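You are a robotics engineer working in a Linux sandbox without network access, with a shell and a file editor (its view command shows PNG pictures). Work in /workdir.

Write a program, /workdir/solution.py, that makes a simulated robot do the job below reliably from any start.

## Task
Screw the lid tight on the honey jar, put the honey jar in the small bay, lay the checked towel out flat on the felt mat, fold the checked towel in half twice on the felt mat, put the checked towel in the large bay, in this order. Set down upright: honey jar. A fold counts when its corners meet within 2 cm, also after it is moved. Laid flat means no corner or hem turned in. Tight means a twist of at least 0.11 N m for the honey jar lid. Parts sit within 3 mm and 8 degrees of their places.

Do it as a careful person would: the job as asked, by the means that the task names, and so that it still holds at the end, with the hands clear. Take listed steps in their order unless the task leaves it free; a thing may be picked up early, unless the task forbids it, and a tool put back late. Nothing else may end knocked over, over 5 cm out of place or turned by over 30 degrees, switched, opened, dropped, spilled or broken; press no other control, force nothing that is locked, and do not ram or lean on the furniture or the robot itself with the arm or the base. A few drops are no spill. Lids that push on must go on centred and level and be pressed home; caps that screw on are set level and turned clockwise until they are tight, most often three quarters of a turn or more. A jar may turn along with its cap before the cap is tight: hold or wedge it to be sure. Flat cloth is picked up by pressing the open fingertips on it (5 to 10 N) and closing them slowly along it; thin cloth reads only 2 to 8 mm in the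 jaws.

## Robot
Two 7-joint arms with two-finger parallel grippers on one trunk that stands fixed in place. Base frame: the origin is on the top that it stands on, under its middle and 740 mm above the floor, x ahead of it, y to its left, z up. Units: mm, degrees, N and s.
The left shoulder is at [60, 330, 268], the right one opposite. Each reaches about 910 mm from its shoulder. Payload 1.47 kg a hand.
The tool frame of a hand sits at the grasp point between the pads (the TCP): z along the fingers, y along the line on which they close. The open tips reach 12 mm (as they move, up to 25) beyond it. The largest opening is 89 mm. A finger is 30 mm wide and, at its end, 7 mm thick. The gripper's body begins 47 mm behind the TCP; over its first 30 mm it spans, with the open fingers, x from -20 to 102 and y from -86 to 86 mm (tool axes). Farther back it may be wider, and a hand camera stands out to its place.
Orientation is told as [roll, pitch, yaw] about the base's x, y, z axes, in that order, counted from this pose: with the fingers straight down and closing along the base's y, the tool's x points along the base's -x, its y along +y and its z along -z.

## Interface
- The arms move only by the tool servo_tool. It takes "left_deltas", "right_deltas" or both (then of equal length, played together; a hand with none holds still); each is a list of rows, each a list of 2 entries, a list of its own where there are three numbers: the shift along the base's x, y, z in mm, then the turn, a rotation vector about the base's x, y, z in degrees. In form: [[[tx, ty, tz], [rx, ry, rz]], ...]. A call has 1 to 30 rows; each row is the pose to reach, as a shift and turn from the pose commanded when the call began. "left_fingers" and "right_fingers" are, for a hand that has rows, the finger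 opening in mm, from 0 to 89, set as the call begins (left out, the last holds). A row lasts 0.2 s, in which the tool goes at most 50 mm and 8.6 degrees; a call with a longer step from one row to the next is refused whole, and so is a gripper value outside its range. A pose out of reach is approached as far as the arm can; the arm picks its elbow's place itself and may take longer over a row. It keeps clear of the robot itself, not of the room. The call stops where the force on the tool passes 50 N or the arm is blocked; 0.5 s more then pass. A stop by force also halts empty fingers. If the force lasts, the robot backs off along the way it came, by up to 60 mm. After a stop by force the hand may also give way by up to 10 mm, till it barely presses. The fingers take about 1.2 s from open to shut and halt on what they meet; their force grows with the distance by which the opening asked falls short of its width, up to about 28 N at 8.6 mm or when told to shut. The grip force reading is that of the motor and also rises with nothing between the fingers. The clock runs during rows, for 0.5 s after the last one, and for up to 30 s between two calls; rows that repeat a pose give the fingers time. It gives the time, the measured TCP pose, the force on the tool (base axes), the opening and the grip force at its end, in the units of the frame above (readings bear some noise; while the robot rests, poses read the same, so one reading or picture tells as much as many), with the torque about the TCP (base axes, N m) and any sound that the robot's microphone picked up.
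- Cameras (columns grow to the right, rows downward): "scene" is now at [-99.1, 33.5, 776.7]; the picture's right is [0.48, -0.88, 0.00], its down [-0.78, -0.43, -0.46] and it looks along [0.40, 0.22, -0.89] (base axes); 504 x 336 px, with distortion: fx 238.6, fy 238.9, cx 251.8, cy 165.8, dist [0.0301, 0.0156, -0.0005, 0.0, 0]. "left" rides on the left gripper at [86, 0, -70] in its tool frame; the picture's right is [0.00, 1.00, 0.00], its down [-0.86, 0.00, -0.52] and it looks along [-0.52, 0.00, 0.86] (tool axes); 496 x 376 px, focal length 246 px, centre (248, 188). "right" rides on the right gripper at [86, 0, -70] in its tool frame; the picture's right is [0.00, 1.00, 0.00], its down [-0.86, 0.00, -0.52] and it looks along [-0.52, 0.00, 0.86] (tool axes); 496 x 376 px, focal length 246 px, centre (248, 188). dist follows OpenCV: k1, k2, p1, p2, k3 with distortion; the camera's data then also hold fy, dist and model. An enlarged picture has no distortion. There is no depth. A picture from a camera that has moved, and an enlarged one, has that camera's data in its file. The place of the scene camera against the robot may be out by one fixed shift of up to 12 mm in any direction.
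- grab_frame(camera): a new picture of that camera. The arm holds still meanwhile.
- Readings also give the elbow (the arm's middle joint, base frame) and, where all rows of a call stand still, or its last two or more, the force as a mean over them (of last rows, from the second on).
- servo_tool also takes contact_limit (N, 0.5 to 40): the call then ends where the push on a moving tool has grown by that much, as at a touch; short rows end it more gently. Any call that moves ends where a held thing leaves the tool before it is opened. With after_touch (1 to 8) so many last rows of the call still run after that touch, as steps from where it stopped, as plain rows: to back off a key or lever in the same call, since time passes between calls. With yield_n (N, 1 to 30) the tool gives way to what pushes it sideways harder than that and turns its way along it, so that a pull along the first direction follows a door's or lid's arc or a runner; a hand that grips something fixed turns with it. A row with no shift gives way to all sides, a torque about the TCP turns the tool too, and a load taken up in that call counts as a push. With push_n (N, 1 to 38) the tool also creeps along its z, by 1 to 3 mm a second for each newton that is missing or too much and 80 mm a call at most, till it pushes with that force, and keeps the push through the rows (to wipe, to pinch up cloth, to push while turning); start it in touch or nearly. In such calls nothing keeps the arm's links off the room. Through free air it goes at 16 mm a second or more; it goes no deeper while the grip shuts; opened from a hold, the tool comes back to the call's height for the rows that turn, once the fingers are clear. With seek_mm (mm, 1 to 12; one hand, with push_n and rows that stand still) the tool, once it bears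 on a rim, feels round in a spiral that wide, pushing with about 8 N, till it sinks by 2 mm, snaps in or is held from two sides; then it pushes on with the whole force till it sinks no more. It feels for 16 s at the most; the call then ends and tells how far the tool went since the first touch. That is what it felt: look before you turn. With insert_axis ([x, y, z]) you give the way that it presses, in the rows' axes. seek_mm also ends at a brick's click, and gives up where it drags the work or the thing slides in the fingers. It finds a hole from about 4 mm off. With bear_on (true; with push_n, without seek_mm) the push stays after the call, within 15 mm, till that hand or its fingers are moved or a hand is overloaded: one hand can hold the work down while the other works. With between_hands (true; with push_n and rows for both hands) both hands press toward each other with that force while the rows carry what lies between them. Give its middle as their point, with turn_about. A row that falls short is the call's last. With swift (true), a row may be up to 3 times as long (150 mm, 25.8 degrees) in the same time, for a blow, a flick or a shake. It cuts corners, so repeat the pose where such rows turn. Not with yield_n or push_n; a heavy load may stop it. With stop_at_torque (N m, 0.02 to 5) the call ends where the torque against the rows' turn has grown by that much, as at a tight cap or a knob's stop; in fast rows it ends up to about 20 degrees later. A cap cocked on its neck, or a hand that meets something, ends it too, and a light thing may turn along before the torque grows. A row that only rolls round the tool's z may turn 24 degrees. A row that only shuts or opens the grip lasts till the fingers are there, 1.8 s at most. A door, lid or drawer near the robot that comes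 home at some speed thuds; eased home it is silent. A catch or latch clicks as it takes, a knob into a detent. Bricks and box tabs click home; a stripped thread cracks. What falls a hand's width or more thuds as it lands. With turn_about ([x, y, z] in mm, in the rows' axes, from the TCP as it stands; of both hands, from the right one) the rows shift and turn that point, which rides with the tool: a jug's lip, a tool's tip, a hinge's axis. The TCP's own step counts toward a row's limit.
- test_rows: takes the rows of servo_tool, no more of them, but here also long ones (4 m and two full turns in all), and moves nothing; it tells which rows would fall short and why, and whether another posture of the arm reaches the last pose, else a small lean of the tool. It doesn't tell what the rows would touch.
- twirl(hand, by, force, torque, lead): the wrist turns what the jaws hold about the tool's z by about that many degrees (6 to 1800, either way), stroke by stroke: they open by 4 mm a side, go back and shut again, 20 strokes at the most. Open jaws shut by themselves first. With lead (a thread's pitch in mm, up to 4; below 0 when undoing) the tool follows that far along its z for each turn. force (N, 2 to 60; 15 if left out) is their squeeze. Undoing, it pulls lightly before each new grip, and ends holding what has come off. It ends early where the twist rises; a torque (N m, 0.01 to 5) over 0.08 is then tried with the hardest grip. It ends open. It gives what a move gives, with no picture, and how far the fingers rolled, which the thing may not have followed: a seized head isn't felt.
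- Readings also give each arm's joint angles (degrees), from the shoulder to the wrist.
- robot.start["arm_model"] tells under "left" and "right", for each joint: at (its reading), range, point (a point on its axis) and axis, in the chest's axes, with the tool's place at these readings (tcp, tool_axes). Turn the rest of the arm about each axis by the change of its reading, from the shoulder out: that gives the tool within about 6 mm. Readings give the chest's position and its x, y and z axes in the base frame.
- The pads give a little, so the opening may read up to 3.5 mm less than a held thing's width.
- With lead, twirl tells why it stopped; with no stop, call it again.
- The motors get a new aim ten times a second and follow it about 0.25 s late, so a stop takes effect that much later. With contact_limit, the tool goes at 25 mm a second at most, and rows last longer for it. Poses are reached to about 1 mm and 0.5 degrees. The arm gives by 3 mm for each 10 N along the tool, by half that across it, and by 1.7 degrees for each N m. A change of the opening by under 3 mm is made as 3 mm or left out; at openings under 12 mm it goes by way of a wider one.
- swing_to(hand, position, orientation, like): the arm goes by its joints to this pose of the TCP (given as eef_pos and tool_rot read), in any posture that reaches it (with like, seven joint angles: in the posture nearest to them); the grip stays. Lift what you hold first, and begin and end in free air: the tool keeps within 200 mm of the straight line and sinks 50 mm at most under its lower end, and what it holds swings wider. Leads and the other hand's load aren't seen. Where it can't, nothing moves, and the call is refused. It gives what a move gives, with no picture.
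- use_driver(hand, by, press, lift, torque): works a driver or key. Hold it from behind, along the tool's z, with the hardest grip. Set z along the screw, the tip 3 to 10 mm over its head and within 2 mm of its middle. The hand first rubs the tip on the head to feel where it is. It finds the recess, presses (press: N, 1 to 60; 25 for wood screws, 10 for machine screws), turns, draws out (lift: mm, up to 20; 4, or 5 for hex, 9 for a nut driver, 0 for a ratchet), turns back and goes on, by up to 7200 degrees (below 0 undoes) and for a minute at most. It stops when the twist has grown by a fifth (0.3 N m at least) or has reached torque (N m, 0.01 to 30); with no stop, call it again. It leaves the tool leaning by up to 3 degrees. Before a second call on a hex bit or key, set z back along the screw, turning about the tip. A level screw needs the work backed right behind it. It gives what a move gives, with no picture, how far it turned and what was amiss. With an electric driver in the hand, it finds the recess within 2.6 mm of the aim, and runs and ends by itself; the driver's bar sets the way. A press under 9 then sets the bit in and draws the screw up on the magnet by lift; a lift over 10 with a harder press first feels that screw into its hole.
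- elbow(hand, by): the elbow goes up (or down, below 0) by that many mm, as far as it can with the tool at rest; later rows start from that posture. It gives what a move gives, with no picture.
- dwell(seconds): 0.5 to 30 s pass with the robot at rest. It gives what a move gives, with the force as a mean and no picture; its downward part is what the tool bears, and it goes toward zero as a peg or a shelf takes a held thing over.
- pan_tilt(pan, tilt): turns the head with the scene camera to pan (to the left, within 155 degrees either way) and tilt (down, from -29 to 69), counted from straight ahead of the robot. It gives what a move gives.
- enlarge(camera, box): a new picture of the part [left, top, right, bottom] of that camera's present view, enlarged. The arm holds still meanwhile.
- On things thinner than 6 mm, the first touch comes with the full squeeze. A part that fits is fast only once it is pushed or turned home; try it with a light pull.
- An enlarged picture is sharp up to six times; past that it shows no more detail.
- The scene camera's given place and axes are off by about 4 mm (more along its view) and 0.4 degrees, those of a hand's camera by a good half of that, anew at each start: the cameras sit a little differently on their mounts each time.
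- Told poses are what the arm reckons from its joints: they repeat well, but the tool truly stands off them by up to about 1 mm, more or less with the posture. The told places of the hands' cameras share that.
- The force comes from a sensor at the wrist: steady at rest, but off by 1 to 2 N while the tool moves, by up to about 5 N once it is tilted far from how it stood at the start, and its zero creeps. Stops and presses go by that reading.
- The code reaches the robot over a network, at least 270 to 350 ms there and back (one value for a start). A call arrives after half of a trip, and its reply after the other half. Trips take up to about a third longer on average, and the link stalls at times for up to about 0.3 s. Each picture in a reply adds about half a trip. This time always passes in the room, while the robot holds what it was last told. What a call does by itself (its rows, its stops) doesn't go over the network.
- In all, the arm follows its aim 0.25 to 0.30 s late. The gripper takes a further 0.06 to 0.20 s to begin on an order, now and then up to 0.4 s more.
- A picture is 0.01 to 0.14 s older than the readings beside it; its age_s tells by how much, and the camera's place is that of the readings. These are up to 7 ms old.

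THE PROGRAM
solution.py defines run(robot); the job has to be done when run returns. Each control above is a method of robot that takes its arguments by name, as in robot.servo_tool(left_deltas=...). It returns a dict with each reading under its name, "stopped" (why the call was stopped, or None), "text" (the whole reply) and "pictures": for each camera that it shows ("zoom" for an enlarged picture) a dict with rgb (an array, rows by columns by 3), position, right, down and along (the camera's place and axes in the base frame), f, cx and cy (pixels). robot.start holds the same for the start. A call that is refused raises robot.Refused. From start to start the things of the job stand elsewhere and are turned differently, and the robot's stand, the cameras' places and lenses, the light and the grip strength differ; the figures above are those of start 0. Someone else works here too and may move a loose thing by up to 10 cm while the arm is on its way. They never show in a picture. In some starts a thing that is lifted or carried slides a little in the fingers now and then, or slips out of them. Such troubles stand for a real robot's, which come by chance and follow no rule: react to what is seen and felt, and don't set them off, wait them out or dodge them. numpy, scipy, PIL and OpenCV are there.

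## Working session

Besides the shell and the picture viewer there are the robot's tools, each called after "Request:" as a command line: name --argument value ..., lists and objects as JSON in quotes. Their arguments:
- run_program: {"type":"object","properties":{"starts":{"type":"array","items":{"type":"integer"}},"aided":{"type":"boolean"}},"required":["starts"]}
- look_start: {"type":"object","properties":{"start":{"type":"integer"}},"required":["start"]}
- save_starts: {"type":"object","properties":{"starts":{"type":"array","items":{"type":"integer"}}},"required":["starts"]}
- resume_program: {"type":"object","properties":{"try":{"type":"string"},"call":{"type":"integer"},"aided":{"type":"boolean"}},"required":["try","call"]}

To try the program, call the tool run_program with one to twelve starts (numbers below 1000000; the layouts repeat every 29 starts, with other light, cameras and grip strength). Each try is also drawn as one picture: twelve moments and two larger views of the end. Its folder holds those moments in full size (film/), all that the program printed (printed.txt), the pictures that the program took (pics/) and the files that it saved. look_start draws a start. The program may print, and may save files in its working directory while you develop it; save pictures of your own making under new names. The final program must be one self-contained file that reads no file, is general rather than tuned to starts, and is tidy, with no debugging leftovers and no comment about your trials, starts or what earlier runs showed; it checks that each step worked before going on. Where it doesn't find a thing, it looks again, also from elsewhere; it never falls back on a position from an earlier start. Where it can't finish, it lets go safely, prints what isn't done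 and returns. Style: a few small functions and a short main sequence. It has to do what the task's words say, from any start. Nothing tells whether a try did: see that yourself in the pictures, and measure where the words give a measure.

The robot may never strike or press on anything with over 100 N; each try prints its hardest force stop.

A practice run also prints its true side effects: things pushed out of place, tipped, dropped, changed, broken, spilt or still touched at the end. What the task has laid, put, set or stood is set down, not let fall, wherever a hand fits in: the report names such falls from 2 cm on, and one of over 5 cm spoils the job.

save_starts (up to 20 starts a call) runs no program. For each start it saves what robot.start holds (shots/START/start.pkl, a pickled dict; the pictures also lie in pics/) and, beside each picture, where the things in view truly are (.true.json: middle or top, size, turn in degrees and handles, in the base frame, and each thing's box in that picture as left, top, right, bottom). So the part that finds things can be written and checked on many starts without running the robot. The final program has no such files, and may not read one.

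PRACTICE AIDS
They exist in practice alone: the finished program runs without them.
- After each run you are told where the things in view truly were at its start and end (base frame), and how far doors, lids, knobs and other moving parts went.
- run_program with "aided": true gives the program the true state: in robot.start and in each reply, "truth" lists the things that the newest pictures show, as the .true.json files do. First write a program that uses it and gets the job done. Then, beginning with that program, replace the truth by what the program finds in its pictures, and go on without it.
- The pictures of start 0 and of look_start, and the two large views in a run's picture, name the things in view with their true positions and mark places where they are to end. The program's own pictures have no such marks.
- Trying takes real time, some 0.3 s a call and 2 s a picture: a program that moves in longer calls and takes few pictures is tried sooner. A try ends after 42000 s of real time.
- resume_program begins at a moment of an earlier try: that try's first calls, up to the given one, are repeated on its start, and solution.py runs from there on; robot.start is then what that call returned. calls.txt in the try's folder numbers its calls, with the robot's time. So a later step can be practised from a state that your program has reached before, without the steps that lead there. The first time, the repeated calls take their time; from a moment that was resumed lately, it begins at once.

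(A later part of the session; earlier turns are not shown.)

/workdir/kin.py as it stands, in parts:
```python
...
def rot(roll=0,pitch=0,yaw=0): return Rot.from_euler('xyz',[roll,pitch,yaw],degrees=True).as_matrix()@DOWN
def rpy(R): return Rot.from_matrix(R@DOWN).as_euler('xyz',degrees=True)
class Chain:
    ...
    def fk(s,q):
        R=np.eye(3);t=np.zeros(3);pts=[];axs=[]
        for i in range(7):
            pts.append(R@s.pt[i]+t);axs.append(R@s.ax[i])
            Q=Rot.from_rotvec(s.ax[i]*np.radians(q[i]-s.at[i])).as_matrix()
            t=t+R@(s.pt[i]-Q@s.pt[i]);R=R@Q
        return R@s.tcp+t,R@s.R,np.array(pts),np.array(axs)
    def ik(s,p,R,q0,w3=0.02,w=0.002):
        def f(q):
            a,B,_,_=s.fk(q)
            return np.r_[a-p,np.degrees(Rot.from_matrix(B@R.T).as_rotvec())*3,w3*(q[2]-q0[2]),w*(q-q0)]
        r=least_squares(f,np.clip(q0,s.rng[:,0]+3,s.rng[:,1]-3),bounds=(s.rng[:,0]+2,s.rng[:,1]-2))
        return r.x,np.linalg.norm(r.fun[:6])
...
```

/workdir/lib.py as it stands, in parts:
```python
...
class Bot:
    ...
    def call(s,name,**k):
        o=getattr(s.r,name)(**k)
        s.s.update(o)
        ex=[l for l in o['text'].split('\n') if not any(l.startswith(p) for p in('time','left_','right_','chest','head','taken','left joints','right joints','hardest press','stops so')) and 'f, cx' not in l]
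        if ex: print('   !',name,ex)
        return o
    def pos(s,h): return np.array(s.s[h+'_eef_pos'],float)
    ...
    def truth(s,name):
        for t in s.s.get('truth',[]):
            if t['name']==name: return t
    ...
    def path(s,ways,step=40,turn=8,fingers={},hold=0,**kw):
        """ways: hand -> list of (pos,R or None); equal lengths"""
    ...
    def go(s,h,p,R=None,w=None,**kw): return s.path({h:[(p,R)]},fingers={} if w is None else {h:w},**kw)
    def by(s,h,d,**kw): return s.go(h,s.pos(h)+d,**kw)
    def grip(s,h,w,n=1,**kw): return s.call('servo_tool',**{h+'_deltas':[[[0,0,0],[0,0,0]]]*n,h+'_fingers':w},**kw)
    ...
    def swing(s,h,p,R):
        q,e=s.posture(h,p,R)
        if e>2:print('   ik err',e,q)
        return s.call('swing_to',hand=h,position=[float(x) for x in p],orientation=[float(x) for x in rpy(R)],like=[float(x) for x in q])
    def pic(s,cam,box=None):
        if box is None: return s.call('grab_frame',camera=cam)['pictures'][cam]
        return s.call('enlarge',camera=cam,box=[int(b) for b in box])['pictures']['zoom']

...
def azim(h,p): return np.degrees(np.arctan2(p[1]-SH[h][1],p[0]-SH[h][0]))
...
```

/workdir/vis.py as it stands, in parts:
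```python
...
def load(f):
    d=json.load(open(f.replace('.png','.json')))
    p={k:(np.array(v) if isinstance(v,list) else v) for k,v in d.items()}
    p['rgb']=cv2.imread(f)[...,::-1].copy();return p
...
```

View /workdir/tmp/a.png

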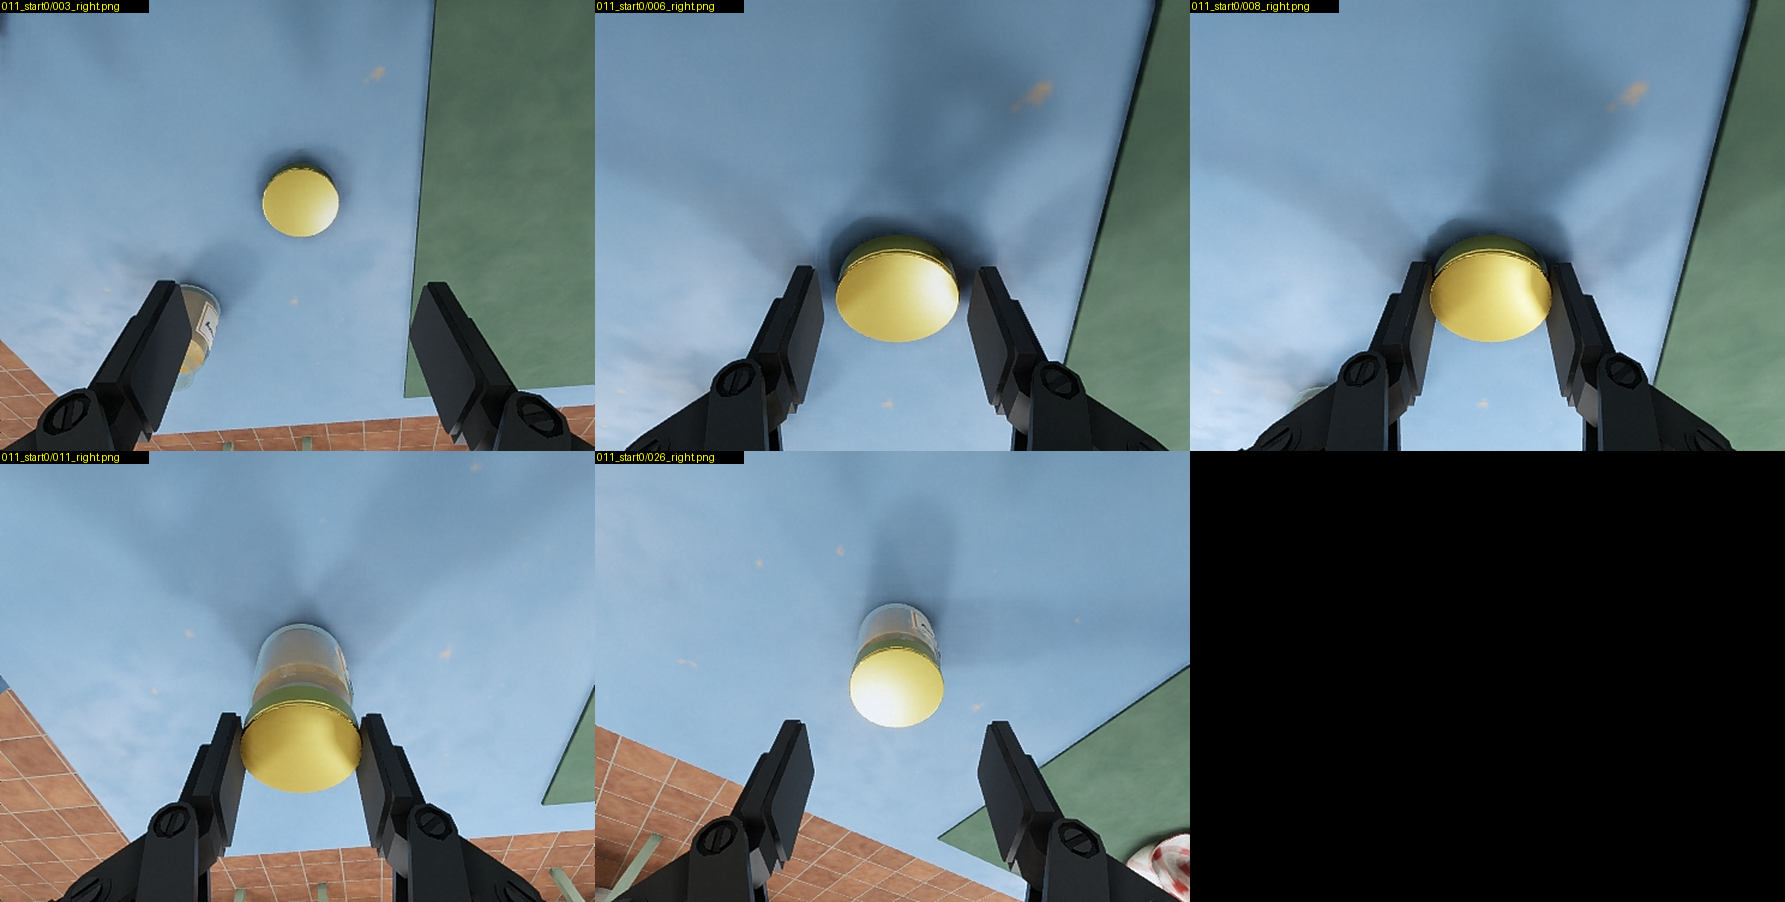

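```bash
cd /workdir; cat runs/011_start0/calls.txt | head -11; cat > solution.py <<'EOF'
import sys;sys.path.insert(0,'/workdir')
from lib import *
def st(b):
    j,l=b.truth('honey jar'),b.truth('honey jar lid')
    print(b.s['time'],b.pos('right'),round(b.s['right_tool_rot'][2]),b.s['right_force'],b.s['right_ft_torque'][2],b.s['right_gripper_width'],'jar',j['centre'],j['yaw'],'lid',l['centre'][2],l['yaw'],l['tilt'])
def run(robot):
    b=Bot(robot)
    st(b)
    for k in range(7):
        b.call('servo_tool',right_deltas=[[[0,0,0],[0,0,-15*i]] for i in range(1,4)],push_n=5);st(b)
    o=b.call('twirl',hand='right',by=360,force=28,torque=0.2,lead=3);st(b)
    b.by('right',[0,0,60]);st(b)
EOF
```

```text
1 1.8 s pan_tilt
2 4.7 s swing_to
3 5.1 s grab_frame
4 6.7 s servo_tool
5 7.1 s grab_frame
6 9.3 s servo_tool
7 9.6 s grab_frame
8 12.3 s servo_tool
9 12.6 s grab_frame
10 14.5 s servo_tool
11 15.9 s servo_tool
```

Request:
resume_program --try "runs/011_start0" --call 10 --aided true

```text
start 0: the program ran to its end; ended at 56 s after 9 calls; force stops 0; side effects: none; picture: runs/012_start0/film.png
truly, at the start (base frame, mm): honey jar middle [308.0, -256.0, 31.0], turned 144.0 degrees; honey jar lid middle [220.0, -149.0, 6.0], turned -164.0 degrees; small bay top [427.0, 635.0, 6.0], turned 90.0 degrees; checked towel middle [311.0, 246.0, 26.0], its own corners [[180.0, 213.0, 10.0], [265.0, 282.0, 4.0], [422.0, 248.0, 7.0], [371.0, 202.0, 22.0]], 28% lying open; felt mat top [265.0, 210.0, 3.0], turned 90.0 degrees; gift tray middle [275.0, 635.0, 20.0], turned -90.0 degrees
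truly, at the end (base frame, mm): honey jar middle [308.0, -257.0, 31.0], turned 90.0 degrees; honey jar lid middle [308.0, -257.0, 58.0], turned -111.0 degrees; small bay top [427.0, 635.0, 6.0], turned 90.0 degrees; checked towel middle [311.0, 246.0, 26.0], its own corners [[180.0, 213.0, 10.0], [265.0, 282.0, 4.0], [422.0, 248.0, 7.0], [371.0, 202.0, 22.0]], 28% lying open; felt mat top [265.0, 210.0, 3.0], turned 90.0 degrees; gift tray middle [275.0, 635.0, 20.0], turned -90.0 degrees
14.5 [ 307.7 -256.    80.5] -8 [-0.5, 0.4, -0.2] -0.01 48.4 jar [307.0, -256.0, 31.0] 145.0 lid 61.0 -163.0 0
16.1 [ 309.7 -256.2   79.9] -53 [-2.9, -3.2, 7.3] 0.02 48.4 jar [309.0, -256.0, 31.0] 138.0 lid 61.0 152.0 0
17.6 [ 309.5 -256.1   79.4] -99 [-2.0, -1.6, 5.1] 0.02 48.4 jar [309.0, -255.0, 31.0] 133.0 lid 60.0 107.0 0
19.1 [ 309.5 -255.7   79.1] -144 [1.2, 0.8, 1.2] 0.0 48.4 jar [310.0, -255.0, 31.0] 131.0 lid 60.0 62.0 0
20.6 [ 308.7 -256.1   78.6] 172 [0.4, 2.3, 3.5] 0.0 48.4 jar [310.0, -256.0, 31.0] 128.0 lid 59.0 17.0 0
22.2 [ 309.1 -256.2   78.1] 126 [2.0, -1.7, 5.0] 0.02 48.4 jar [310.0, -257.0, 31.0] 124.0 lid 59.0 -28.0 0
23.7 [ 308.6 -256.5   77.5] 82 [1.1, -1.5, 3.2] 0.02 48.4 jar [309.0, -258.0, 31.0] 120.0 lid 58.0 -73.0 0
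25.2 [ 308.  -256.    76.3] 37 [0.1, 0.3, 0.9] 0.0 48.4 jar [307.0, -256.0, 31.0] 84.0 lid 58.0 -115.0 0
   ! twirl ['fingers rolled: 360.0', 'strokes: 3']
55.0 [ 307.6 -256.9   74.8] 37 [0.0, -0.1, 0.1] -0.01 72.0 jar [308.0, -257.0, 31.0] 90.0 lid 58.0 -111.0 0
56.3 [ 307.5 -256.4  135.6] 36 [0.1, 0.0, -0.1] -0.01 72.0 jar [308.0, -257.0, 31.0] 90.0 lid 58.0 -111.0 0
```

```bash
cd /workdir; cat > solution.py <<'EOF'
import sys;sys.path.insert(0,'/workdir')
from lib import *
def st(b,tag=''):
    j,l=b.truth('honey jar'),b.truth('honey jar lid')
    print(tag,b.s['time'],b.pos('right'),round(b.s['right_tool_rot'][2]),b.s['right_force'],'Tz',b.s['right_ft_torque'][2],'w',b.s['right_gripper_width'],b.s['right_grasp_force'],'jar',j['centre'][:2],j['yaw'],'lid',l['centre'][2],'rel',(j['yaw']-l['yaw'])%360,l['tilt'],file=LOG,flush=True)
def run(robot):
    global LOG;LOG=open('log.txt','w')
    b=Bot(robot)
    J=np.array(b.truth('honey jar')['centre']);L=np.array(b.truth('honey jar lid')['centre'])
    W=np.array([420.,-20])
    b.call('pan_tilt',pan=-15,tilt=62)
    b.swing('right',[*J[:2],130],rot(yaw=0-10));b.pic('right')
    b.go('right',[*J[:2],52],w=75);b.grip('right',0);st(b,'jar')
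    b.path({'right':[([*J[:2],110],None),([*W,110],None),([*W,62],None)]},hold=2);st(b,'over')
    b.go('right',[*W,45],contact_limit=3);st(b,'set');b.grip('right',75)
    b.path({'right':[([*W,120],None),([*L[:2],120],None),([*L[:2],25.5],None)]});b.grip('right',0);st(b,'lid')
    b.pic('scene');J=np.array(b.truth('honey jar')['centre'])
    R=rot(yaw=azim('right',J)+340)
    b.path({'right':[([*L[:2],110],None),([*J[:2],110],R),([*J[:2],92],None)]});b.pic('right')
    b.go('right',[*J[:2],70],contact_limit=4);st(b,'touch')
    for k in range(4):
        b.call('servo_tool',right_deltas=[[[0,0,0],[0,0,-10*i]] for i in range(1,6)]+[[[0,0,0],[0,0,-50]]],push_n=5 if k<2 else 10,bear_on=True);st(b,'run')
    for k in range(11):
        b.call('servo_tool',right_deltas=[[[0,0,0],[0,0,-4*i]] for i in (1,2,3,3)],push_n=10,bear_on=True);st(b,'tight')
    b.grip('right',70);b.by('right',[0,0,60]);st(b)
EOF
```

```text
(no output)
```

Request:
run_program --starts '[0,29]' --aided true

```text
start 0: the program ran to its end; ended at 57 s after 31 calls; force stops 0; side effects: none; picture: runs/013_start0/film.png
truly, at the start (base frame, mm): honey jar middle [308.0, -256.0, 31.0], turned 144.0 degrees; honey jar lid middle [220.0, -149.0, 6.0], turned -164.0 degrees; small bay top [427.0, 635.0, 6.0], turned 90.0 degrees; checked towel middle [311.0, 246.0, 26.0], its own corners [[180.0, 213.0, 10.0], [265.0, 282.0, 4.0], [422.0, 248.0, 7.0], [371.0, 202.0, 22.0]], 28% lying open; felt mat top [265.0, 210.0, 3.0], turned 90.0 degrees; gift tray middle [275.0, 635.0, 20.0], turned -90.0 degrees
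truly, at the end (base frame, mm): honey jar middle [423.0, -18.0, 34.0], turned 83.0 degrees; honey jar lid middle [423.0, -18.0, 61.0], turned -97.0 degrees; small bay top [427.0, 635.0, 6.0], turned 90.0 degrees; checked towel middle [311.0, 246.0, 26.0], its own corners [[180.0, 213.0, 10.0], [265.0, 282.0, 4.0], [422.0, 248.0, 7.0], [371.0, 202.0, 22.0]], 28% lying open; felt mat top [265.0, 210.0, 3.0], turned 90.0 degrees; gift tray middle [275.0, 635.0, 20.0], turned -90.0 degrees
   ! servo_tool ["stopped in row 1 (right hand): the force on the tool changed by as much as was asked; the commanded pose now lies on the row's line, as far along as the tool got"]
   ! servo_tool ["stopped in row 1 (right hand): the force on the tool changed by as much as was asked; the commanded pose now lies on the row's line, as far along as the tool got"]

start 29: the program ran to its end; ended at 56 s after 31 calls; force stops 0; side effects: none; picture: runs/013_start29/film.png
truly, at the start (base frame, mm): honey jar middle [308.0, -256.0, 31.0], turned 144.0 degrees; honey jar lid middle [220.0, -149.0, 6.0], turned -164.0 degrees; small bay top [427.0, 635.0, 6.0], turned 90.0 degrees; checked towel middle [311.0, 246.0, 26.0], its own corners [[180.0, 213.0, 10.0], [265.0, 282.0, 4.0], [422.0, 248.0, 7.0], [371.0, 202.0, 22.0]], 28% lying open; felt mat top [265.0, 210.0, 3.0], turned 90.0 degrees; gift tray middle [275.0, 635.0, 20.0], turned -90.0 degrees
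truly, at the end (base frame, mm): honey jar middle [425.0, -14.0, 34.0], turned 45.0 degrees; honey jar lid middle [425.0, -14.0, 62.0], turned -98.0 degrees; small bay top [427.0, 635.0, 6.0], turned 90.0 degrees; checked towel middle [311.0, 246.0, 26.0], its own corners [[180.0, 213.0, 10.0], [265.0, 282.0, 4.0], [422.0, 248.0, 7.0], [371.0, 202.0, 22.0]], 28% lying open; felt mat top [265.0, 210.0, 3.0], turned 90.0 degrees; gift tray middle [275.0, 635.0, 20.0], turned -90.0 degrees
   ! servo_tool ["stopped in row 1 (right hand): the force on the tool changed by as much as was asked; the commanded pose now lies on the row's line, as far along as the tool got"]
   ! servo_tool ["stopped in row 1 (right hand): the force on the tool changed by as much as was asked; the commanded pose now lies on the row's line, as far along as the tool got"]
```

```bash
cd /workdir; cat runs/013_start*/log.txt
```

```text
jar 8.7 [ 308.  -256.3   52.2] -10 [0.2, -0.4, 0.1] Tz 0.0 w 50.8 27.0 jar [308.0, -257.0] 144.0 lid 6.0 rel 308.0 0
over 12.2 [420.  -20.4  61.5] -10 [-0.2, -0.2, -2.5] Tz 0.0 w 50.8 27.6 jar [420.0, -21.0] 144.0 lid 6.0 rel 308.0 0
set 13.8 [420.4 -19.6  55.2] -10 [0.1, 0.2, -2.4] Tz 0.0 w 50.8 27.4 jar [421.0, -20.0] 144.0 lid 6.0 rel 308.0 0
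lid 21.0 [ 219.3 -149.7   25.1] -10 [0.0, -0.4, -0.2] Tz -0.01 w 48.4 27.4 jar [421.0, -20.0] 144.0 lid 6.0 rel 307.0 0
touch 26.6 [421.9 -19.6  83. ] 21 [-0.3, -0.9, 0.2] Tz -0.01 w 48.4 26.8 jar [422.0, -20.0] 144.0 lid 64.0 rel 276.0 0
run 28.7 [422.  -18.5  82.3] -30 [-2.0, -0.6, 5.2] Tz 0.02 w 48.4 26.8 jar [422.0, -19.0] 137.0 lid 64.0 rel 319.0 0
run 30.8 [422.1 -18.7  81.9] -79 [-0.5, -0.1, 3.3] Tz 0.02 w 48.4 26.4 jar [422.0, -19.0] 137.0 lid 63.0 rel 9.0 0
run 32.9 [422.1 -18.   81.1] -130 [-2.5, -0.7, 8.0] Tz 0.02 w 48.4 26.5 jar [422.0, -18.0] 136.0 lid 63.0 rel 58.0 0
run 35.0 [422.4 -18.1  80.4] -180 [-2.8, 0.0, 9.0] Tz 0.0 w 48.4 26.5 jar [422.0, -18.0] 136.0 lid 62.0 rel 107.0 0
tight 36.7 [422.5 -18.1  80.1] 168 [-2.1, -1.7, 10.3] Tz 0.01 w 48.4 26.3 jar [422.0, -18.0] 135.0 lid 62.0 rel 118.0 0
tight 38.4 [422.4 -18.   79.7] 156 [-1.4, -1.9, 10.3] Tz 0.02 w 48.4 26.6 jar [422.0, -18.0] 135.0 lid 62.0 rel 130.0 0
tight 40.0 [422.4 -18.   79.4] 145 [-1.9, -1.3, 10.2] Tz -0.01 w 48.4 26.2 jar [422.0, -18.0] 135.0 lid 62.0 rel 141.0 0
tight 41.8 [422.4 -18.   79.2] 133 [-0.7, -0.7, 8.1] Tz 0.02 w 48.4 26.3 jar [422.0, -18.0] 135.0 lid 61.0 rel 153.0 0
tight 43.4 [422.2 -18.   78.8] 120 [-1.6, -1.6, 10.5] Tz 0.03 w 48.4 26.0 jar [422.0, -18.0] 135.0 lid 61.0 rel 165.0 0
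tight 45.1 [422.3 -17.7  78.4] 109 [-0.3, -0.6, 7.6] Tz 0.09 w 48.4 25.4 jar [422.0, -18.0] 132.0 lid 61.0 rel 173.0 0
tight 46.8 [422.7 -17.6  77.9] 97 [-0.1, -0.1, 9.3] Tz 0.12 w 48.4 25.8 jar [423.0, -18.0] 124.0 lid 61.0 rel 177.0 0
tight 48.5 [422.9 -17.7  77.3] 85 [-0.6, -0.1, 9.5] Tz 0.1 w 48.4 25.9 jar [423.0, -18.0] 115.0 lid 61.0 rel 178.0 0
tight 50.2 [423.2 -17.8  76.8] 72 [-0.8, -2.0, 10.6] Tz 0.06 w 48.1 24.6 jar [424.0, -18.0] 104.0 lid 61.0 rel 179.0 0
tight 51.9 [423.4 -17.5  76.4] 60 [-1.6, -1.1, 10.6] Tz 0.04 w 48.1 24.8 jar [424.0, -18.0] 94.0 lid 61.0 rel 180.0 0
tight 53.6 [423.2 -17.5  76.2] 49 [0.2, -0.5, 10.0] Tz 0.11 w 48.1 24.7 jar [423.0, -18.0] 83.0 lid 61.0 rel 181.0 0
 56.6 [420.8 -20.  130.6] 49 [-0.2, -0.4, -0.5] Tz -0.01 w 69.7 0.1 jar [423.0, -18.0] 83.0 lid 61.0 rel 180.0 0
jar 8.2 [ 308.1 -255.5   52. ] -10 [-0.7, 0.1, 0.6] Tz 0.0 w 50.8 20.4 jar [308.0, -255.0] 144.0 lid 6.0 rel 308.0 0
over 11.7 [419.1 -19.6  61.1] -10 [0.1, -0.1, -2.2] Tz 0.0 w 50.8 20.7 jar [419.0, -20.0] 144.0 lid 6.0 rel 308.0 0
set 13.3 [420.9 -20.7  54.8] -10 [-0.3, 0.1, -2.0] Tz 0.0 w 50.8 20.7 jar [421.0, -20.0] 144.0 lid 6.0 rel 308.0 0
lid 20.1 [ 219.1 -148.9   25.4] -10 [-0.4, -0.2, 0.3] Tz 0.0 w 48.4 21.3 jar [421.0, -20.0] 144.0 lid 6.0 rel 308.0 0
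touch 25.7 [421.3 -19.7  84.5] 21 [-0.3, -0.3, -1.9] Tz 0.0 w 48.4 19.8 jar [426.0, -18.0] 145.0 lid 68.0 rel 273.0 1
run 27.8 [422.5 -18.   80.5] -29 [-0.7, 0.7, 4.0] Tz 0.03 w 48.4 19.9 jar [427.0, -20.0] 129.0 lid 64.0 rel 307.0 1
run 29.9 [422.7 -18.4  79.4] -80 [0.4, 1.3, 3.8] Tz 0.01 w 48.4 19.9 jar [424.0, -23.0] 130.0 lid 63.0 rel 358.0 0
run 32.0 [426.  -19.6  78.8] -130 [3.5, -2.1, 10.0] Tz 0.06 w 48.4 19.7 jar [423.0, -23.0] 129.0 lid 63.0 rel 47.0 0
run 34.0 [423.9 -20.5  77.3] -179 [-1.0, -5.4, 11.6] Tz 0.04 w 48.0 19.7 jar [419.0, -20.0] 125.0 lid 62.0 rel 92.0 0
tight 35.7 [423.8 -21.2  77.3] 168 [0.4, -3.5, 8.9] Tz 0.04 w 48.0 19.2 jar [419.0, -20.0] 124.0 lid 62.0 rel 103.0 0
tight 37.4 [423.  -20.8  77. ] 156 [-1.8, -4.1, 10.1] Tz 0.04 w 48.0 18.5 jar [419.0, -19.0] 123.0 lid 62.0 rel 114.0 0
tight 39.1 [422.6 -20.4  76.6] 145 [-1.5, -3.7, 9.5] Tz 0.05 w 48.0 18.7 jar [419.0, -17.0] 122.0 lid 62.0 rel 125.0 0
tight 40.8 [422.4 -19.3  76.4] 133 [-1.7, -1.7, 9.1] Tz 0.07 w 48.0 19.2 jar [419.0, -15.0] 117.0 lid 62.0 rel 132.0 0
tight 42.4 [423.  -19.   76.4] 120 [-0.4, -2.2, 8.5] Tz 0.09 w 48.0 19.1 jar [421.0, -15.0] 109.0 lid 62.0 rel 136.0 0
tight 44.1 [422.8 -19.4  76.4] 108 [-0.6, -2.0, 8.5] Tz 0.1 w 48.0 18.6 jar [421.0, -15.0] 100.0 lid 62.0 rel 139.0 0
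tight 45.8 [423.1 -18.9  76.3] 97 [0.4, -0.3, 7.9] Tz 0.06 w 48.0 19.0 jar [423.0, -14.0] 90.0 lid 62.0 rel 141.0 0
tight 47.5 [422.6 -18.3  76.1] 85 [-2.2, -0.9, 10.7] Tz 0.09 w 48.0 18.6 jar [423.0, -13.0] 79.0 lid 62.0 rel 141.0 0
tight 49.1 [422.7 -18.5  76.1] 73 [-1.9, -0.9, 8.8] Tz 0.14 w 48.0 18.5 jar [424.0, -14.0] 68.0 lid 62.0 rel 142.0 0
tight 50.8 [422.8 -18.5  76.1] 61 [-2.7, -1.6, 11.2] Tz 0.14 w 48.0 19.0 jar [425.0, -14.0] 56.0 lid 62.0 rel 142.0 0
tight 52.5 [422.4 -18.1  76.1] 49 [-2.5, -1.0, 10.9] Tz 0.13 w 48.0 18.6 jar [426.0, -14.0] 45.0 lid 62.0 rel 143.0 0
 56.2 [421.3 -18.6 130.4] 49 [-0.3, -0.4, -0.1] Tz 0.0 w 70.1 0.1 jar [425.0, -14.0] 45.0 lid 62.0 rel 143.0 0
```

```bash
cd /workdir; cat > tmp/ik1.py <<'EOF'
import sys;sys.path.insert(0,'/workdir')
from lib import *
import pickle
class R_: start=pickle.load(open('/workdir/shots/0/start.pkl','rb'))
b=Bot(R_);c=b.ch['left'];rng=np.random.default_rng(0)
for P in([370,-60,200],[330,-100,200]):
 for up in(-1,1):
  for a in(-60,-90,-120):
    z=np.array([np.cos(np.radians(a)),np.sin(np.radians(a)),0]);x=np.array([0,0,up*1.]);R=np.c_[x,np.cross(z,x),z]
    seen=[]
    for k in range(14):
        q0=np.array([40,0,0,130,rng.uniform(-170,170),rng.uniform(-60,120),rng.uniform(-170,170)])
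        q,e=c.ik(np.array(P,float),R,q0,w3=0.05)
        if e<1 and not any(np.abs(q-s).max()<25 for s in seen):
            seen.append(q);pts=c.fk(q)[2];print(P,'cam',up,'dir',a,rpy(R).round(),q.round(),'el',pts[3].round(),'wr',pts[4].round())
EOF
python3 tmp/ik1.py
```

```text
[370, -60, 200] cam -1 dir -60 [-60. -90.   0.] [ 157.  116.  -69.  156. -159.   61.  108.] el [-156.  186.  122.] wr [184. 118. 177.]
[370, -60, 200] cam -1 dir -60 [-60. -90.   0.] [ 45.  -0.   0. 158. 164.  68.   6.] el [ 95. 294. 561.] wr [240. 150. 276.]
[370, -60, 200] cam -1 dir -60 [-60. -90.   0.] [ -35.  -66.   99.  159. -173.   74.   64.] el [-132.  131.  378.] wr [188. 120. 234.]
[370, -60, 200] cam -1 dir -60 [-60. -90.   0.] [ 26.  38.  18. 151. -19. -93. 167.] el [249. 218. 469.] wr [232. 146. 126.]
[370, -60, 200] cam -1 dir -90 [-90. -90.   0.] [ 27.  10.   0. 145. 115.  79.  23.] el [150. 284. 548.] wr [341. 187. 270.]
[370, -60, 200] cam -1 dir -90 [-90. -90.   0.] [ 122.  116.  -73.  150. -145.  117.  107.] el [-35.  86. 126.] wr [297. 187. 178.]
[370, -60, 200] cam -1 dir -90 [-90. -90.   0.] [  27.   41.   -2.  132.  -65.  -88. -173.] el [268. 228. 455.] wr [379. 187. 125.]
[370, -60, 200] cam -1 dir -90 [-90. -90.   0.] [ -64.  -90.  102.  152. -173.  127.   83.] el [-23.  44. 255.] wr [295. 187. 209.]
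[370, -60, 200] cam -1 dir -120 [-120.  -90.    0.] [ 21.  26.   0. 121.  83.  95.  33.] el [223. 266. 508.] wr [458. 174. 264.]
[370, -60, 200] cam -1 dir -120 [-120.  -90.    0.] [ 130. -114.  -94.  126.  -32.   46.  105.] el [270. 501. 145.] wr [430. 190. 180.]
[370, -60, 200] cam -1 dir -120 [-120.  -90.    0.] [  22.   55.    1.   96.  -97.  -93. -151.] el [309. 228. 394.] wr [526. 135. 134.]
[370, -60, 200] cam -1 dir -120 [-120.  -90.    0.] [  90.   97.  -83.  128. -173.  158.   87.] el [112.  40. 225.] wr [428. 192. 204.]
[370, -60, 200] cam 1 dir -60 [-120.   90.    0.] [ 26.  38.  18. 151. -19. -93. -13.] el [249. 218. 469.] wr [232. 145. 126.]
[370, -60, 200] cam 1 dir -60 [-120.   90.    0.] [133. -15. -91. 157. 160.  63. 173.] el [151. 352. 550.] wr [254. 158. 276.]
[370, -60, 200] cam 1 dir -60 [-120.   90.    0.] [ 157.  116.  -69.  156. -159.   61.  -72.] el [-156.  186.  122.] wr [184. 118. 177.]
[370, -60, 200] cam 1 dir -60 [-120.   90.    0.] [-60. 114.  73. 148. 173.  32.  67.] el [234. 530. 134.] wr [307. 189. 170.]
[370, -60, 200] cam 1 dir -60 [-120.   90.    0.] [ -35.  -66.   99.  159. -173.   74. -116.] el [-132.  131.  378.] wr [187. 120. 234.]
[370, -60, 200] cam 1 dir -90 [-90.  90.   0.] [  27.   10.   -0.  145.  115.   79. -157.] el [149. 284. 548.] wr [341. 187. 270.]
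[370, -60, 200] cam 1 dir -90 [-90.  90.   0.] [-47.  99.  83. 123. 173. -13.  85.] el [296. 504. 215.] wr [446. 187. 194.]
[370, -60, 200] cam 1 dir -90 [-90.  90.   0.] [ 24.  41.  -0. 132. -66. -87.   6.] el [271. 235. 455.] wr [378. 187. 124.]
[370, -60, 200] cam 1 dir -90 [-90.  90.   0.] [ 122.  116.  -73.  150. -145.  117.  -73.] el [-35.  86. 126.] wr [297. 187. 178.]
[370, -60, 200] cam 1 dir -90 [-90.  90.   0.] [ 134.  -98. -101.  123. -173.  -13.   70.] el [296. 503. 217.] wr [441. 187. 174.]
[370, -60, 200] cam 1 dir -120 [-60.  90.   0.] [ -89. -114.   95.  125. -139.  151.  -69.] el [106.  63. 144.] wr [432. 189. 173.]
[370, -60, 200] cam 1 dir -120 [-60.  90.   0.] [ 130. -114.  -94.  126.  -32.   46.  -75.] el [270. 501. 145.] wr [430. 190. 180.]
[370, -60, 200] cam 1 dir -120 [-60.  90.   0.] [-23.  99.  88.  88. 173. -55.  87.] el [347. 394. 222.] wr [559. 116. 196.]
[370, -60, 200] cam 1 dir -120 [-60.  90.   0.] [  21.   26.   -0.  121.   83.   95. -147.] el [223. 266. 508.] wr [458. 174. 264.]
[370, -60, 200] cam 1 dir -120 [-60.  90.   0.] [ 22.  55.   1.  96. -97. -93.  29.] el [309. 228. 394.] wr [525. 135. 134.]
[370, -60, 200] cam 1 dir -120 [-60.  90.   0.] [  90.   97.  -83.  128. -173.  158.  -93.] el [112.  40. 225.] wr [428. 192. 204.]
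[330, -100, 200] cam -1 dir -60 [-60. -90.   0.] [ 165.  116.  -71.  152. -164.   50.  109.] el [-174.  216.  124.] wr [145.  78. 175.]
[330, -100, 200] cam -1 dir -60 [-60. -90.   0.] [ -51.  116.   72.  150.  168.   42. -111.] el [260. 497. 125.] wr [268. 149. 172.]
[330, -100, 200] cam -1 dir -60 [-60. -90.   0.] [ 113.   65.  -61.  150.    9.  -93. -126.] el [ -6.  58. 368.] wr [260. 144. 156.]
[330, -100, 200] cam -1 dir -90 [-90. -90.   0.] [  42.   40.   -8.  135.  -54.  -92. -173.] el [235. 183. 458.] wr [339. 147. 125.]
[330, -100, 200] cam -1 dir -90 [-90. -90.   0.] [ 37.   8.  -0. 148. 124.  76.  20.] el [134. 274. 551.] wr [304. 147. 271.]
[330, -100, 200] cam -1 dir -90 [-90. -90.   0.] [ -51.  -88.  102.  154. -173.  115.   82.] el [-83.  69. 265.] wr [255. 147. 210.]
[330, -100, 200] cam -1 dir -90 [-90. -90.   0.] [ 136.  116.  -72.  152. -148.  106.  106.] el [-89. 115. 125.] wr [257. 147. 179.]
[330, -100, 200] cam -1 dir -90 [-90. -90.   0.] [  7.  43.  27. 138. -62. -73. 173.] el [291. 279. 448.] wr [321. 147. 124.]
[330, -100, 200] cam -1 dir -120 [-120.  -90.    0.] [ 29.  23.   0. 125.  89.  91.  32.] el [204. 251. 516.] wr [419. 134. 265.]
[330, -100, 200] cam -1 dir -120 [-120.  -90.    0.] [ 160.  -92. -101.   94. -173.  -46. -104.] el [352. 380. 247.] wr [517.  77. 181.]
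[330, -100, 200] cam -1 dir -120 [-120.  -90.    0.] [ 101.   96.  -82.  132. -173.  152.   86.] el [ 57.  35. 228.] wr [388. 152. 205.]
[330, -100, 200] cam -1 dir -120 [-120.  -90.    0.] [ -77. -114.   97.  130. -142.  145.  109.] el [ 53.  60. 143.] wr [391. 150. 176.]
[330, -100, 200] cam -1 dir -120 [-120.  -90.    0.] [  29.   52.    0.  102.  -91.  -90. -154.] el [291. 203. 406.] wr [482.  97. 132.]
[330, -100, 200] cam 1 dir -60 [-120.   90.    0.] [ 165.  116.  -71.  152. -164.   50.  -71.] el [-174.  216.  124.] wr [144.  78. 175.]
[330, -100, 200] cam 1 dir -60 [-120.   90.    0.] [ 24.  42.  34. 150.  -9. -93. -23.] el [258. 210. 454.] wr [181.  99. 130.]
[330, -100, 200] cam 1 dir -60 [-120.   90.    0.] [-51. 116.  72. 150. 168.  42.  69.] el [260. 497. 125.] wr [268. 149. 172.]
[330, -100, 200] cam 1 dir -60 [-120.   90.    0.] [147. -14. -94. 156. 173.  65. 169.] el [152. 328. 551.] wr [219. 121. 275.]
[330, -100, 200] cam 1 dir -90 [-90.  90.   0.] [ 34.  40.  -0. 136. -56. -88.   4.] el [249. 204. 460.] wr [335. 147. 124.]
[330, -100, 200] cam 1 dir -90 [-90.  90.   0.] [  37.    8.   -0.  148.  124.   76. -160.] el [134. 274. 551.] wr [304. 147. 271.]
[330, -100, 200] cam 1 dir -90 [-90.  90.   0.] [-43.  60.  84. 142. 113.  27. 173.] el [284. 467. 408.] wr [339. 147. 275.]
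[330, -100, 200] cam 1 dir -90 [-90.  90.   0.] [ 138. -101. -101.  128. -173.   -4.   67.] el [306. 484. 200.] wr [400. 147. 171.]
[330, -100, 200] cam 1 dir -120 [-60.  90.   0.] [ 160.  -92. -101.   94. -173.  -46.   76.] el [352. 380. 247.] wr [517.  77. 181.]
[330, -100, 200] cam 1 dir -120 [-60.  90.   0.] [  29.   23.    0.  125.   89.   91. -148.] el [204. 251. 516.] wr [419. 134. 265.]
[330, -100, 200] cam 1 dir -120 [-60.  90.   0.] [ 101.   96.  -82.  132. -173.  152.  -94.] el [ 57.  35. 228.] wr [388. 152. 205.]
[330, -100, 200] cam 1 dir -120 [-60.  90.   0.] [ 29.  52.   0. 102. -91. -90.  26.] el [291. 203. 406.] wr [482.  97. 132.]
[330, -100, 200] cam 1 dir -120 [-60.  90.   0.] [-20.  99.  87.  94. 173. -46.  87.] el [349. 382. 221.] wr [519.  76. 196.]<sys>:0: UserWarning: Gimbal lock detected. Setting third angle to zero since it is not possible to uniquely determine all angles.
```

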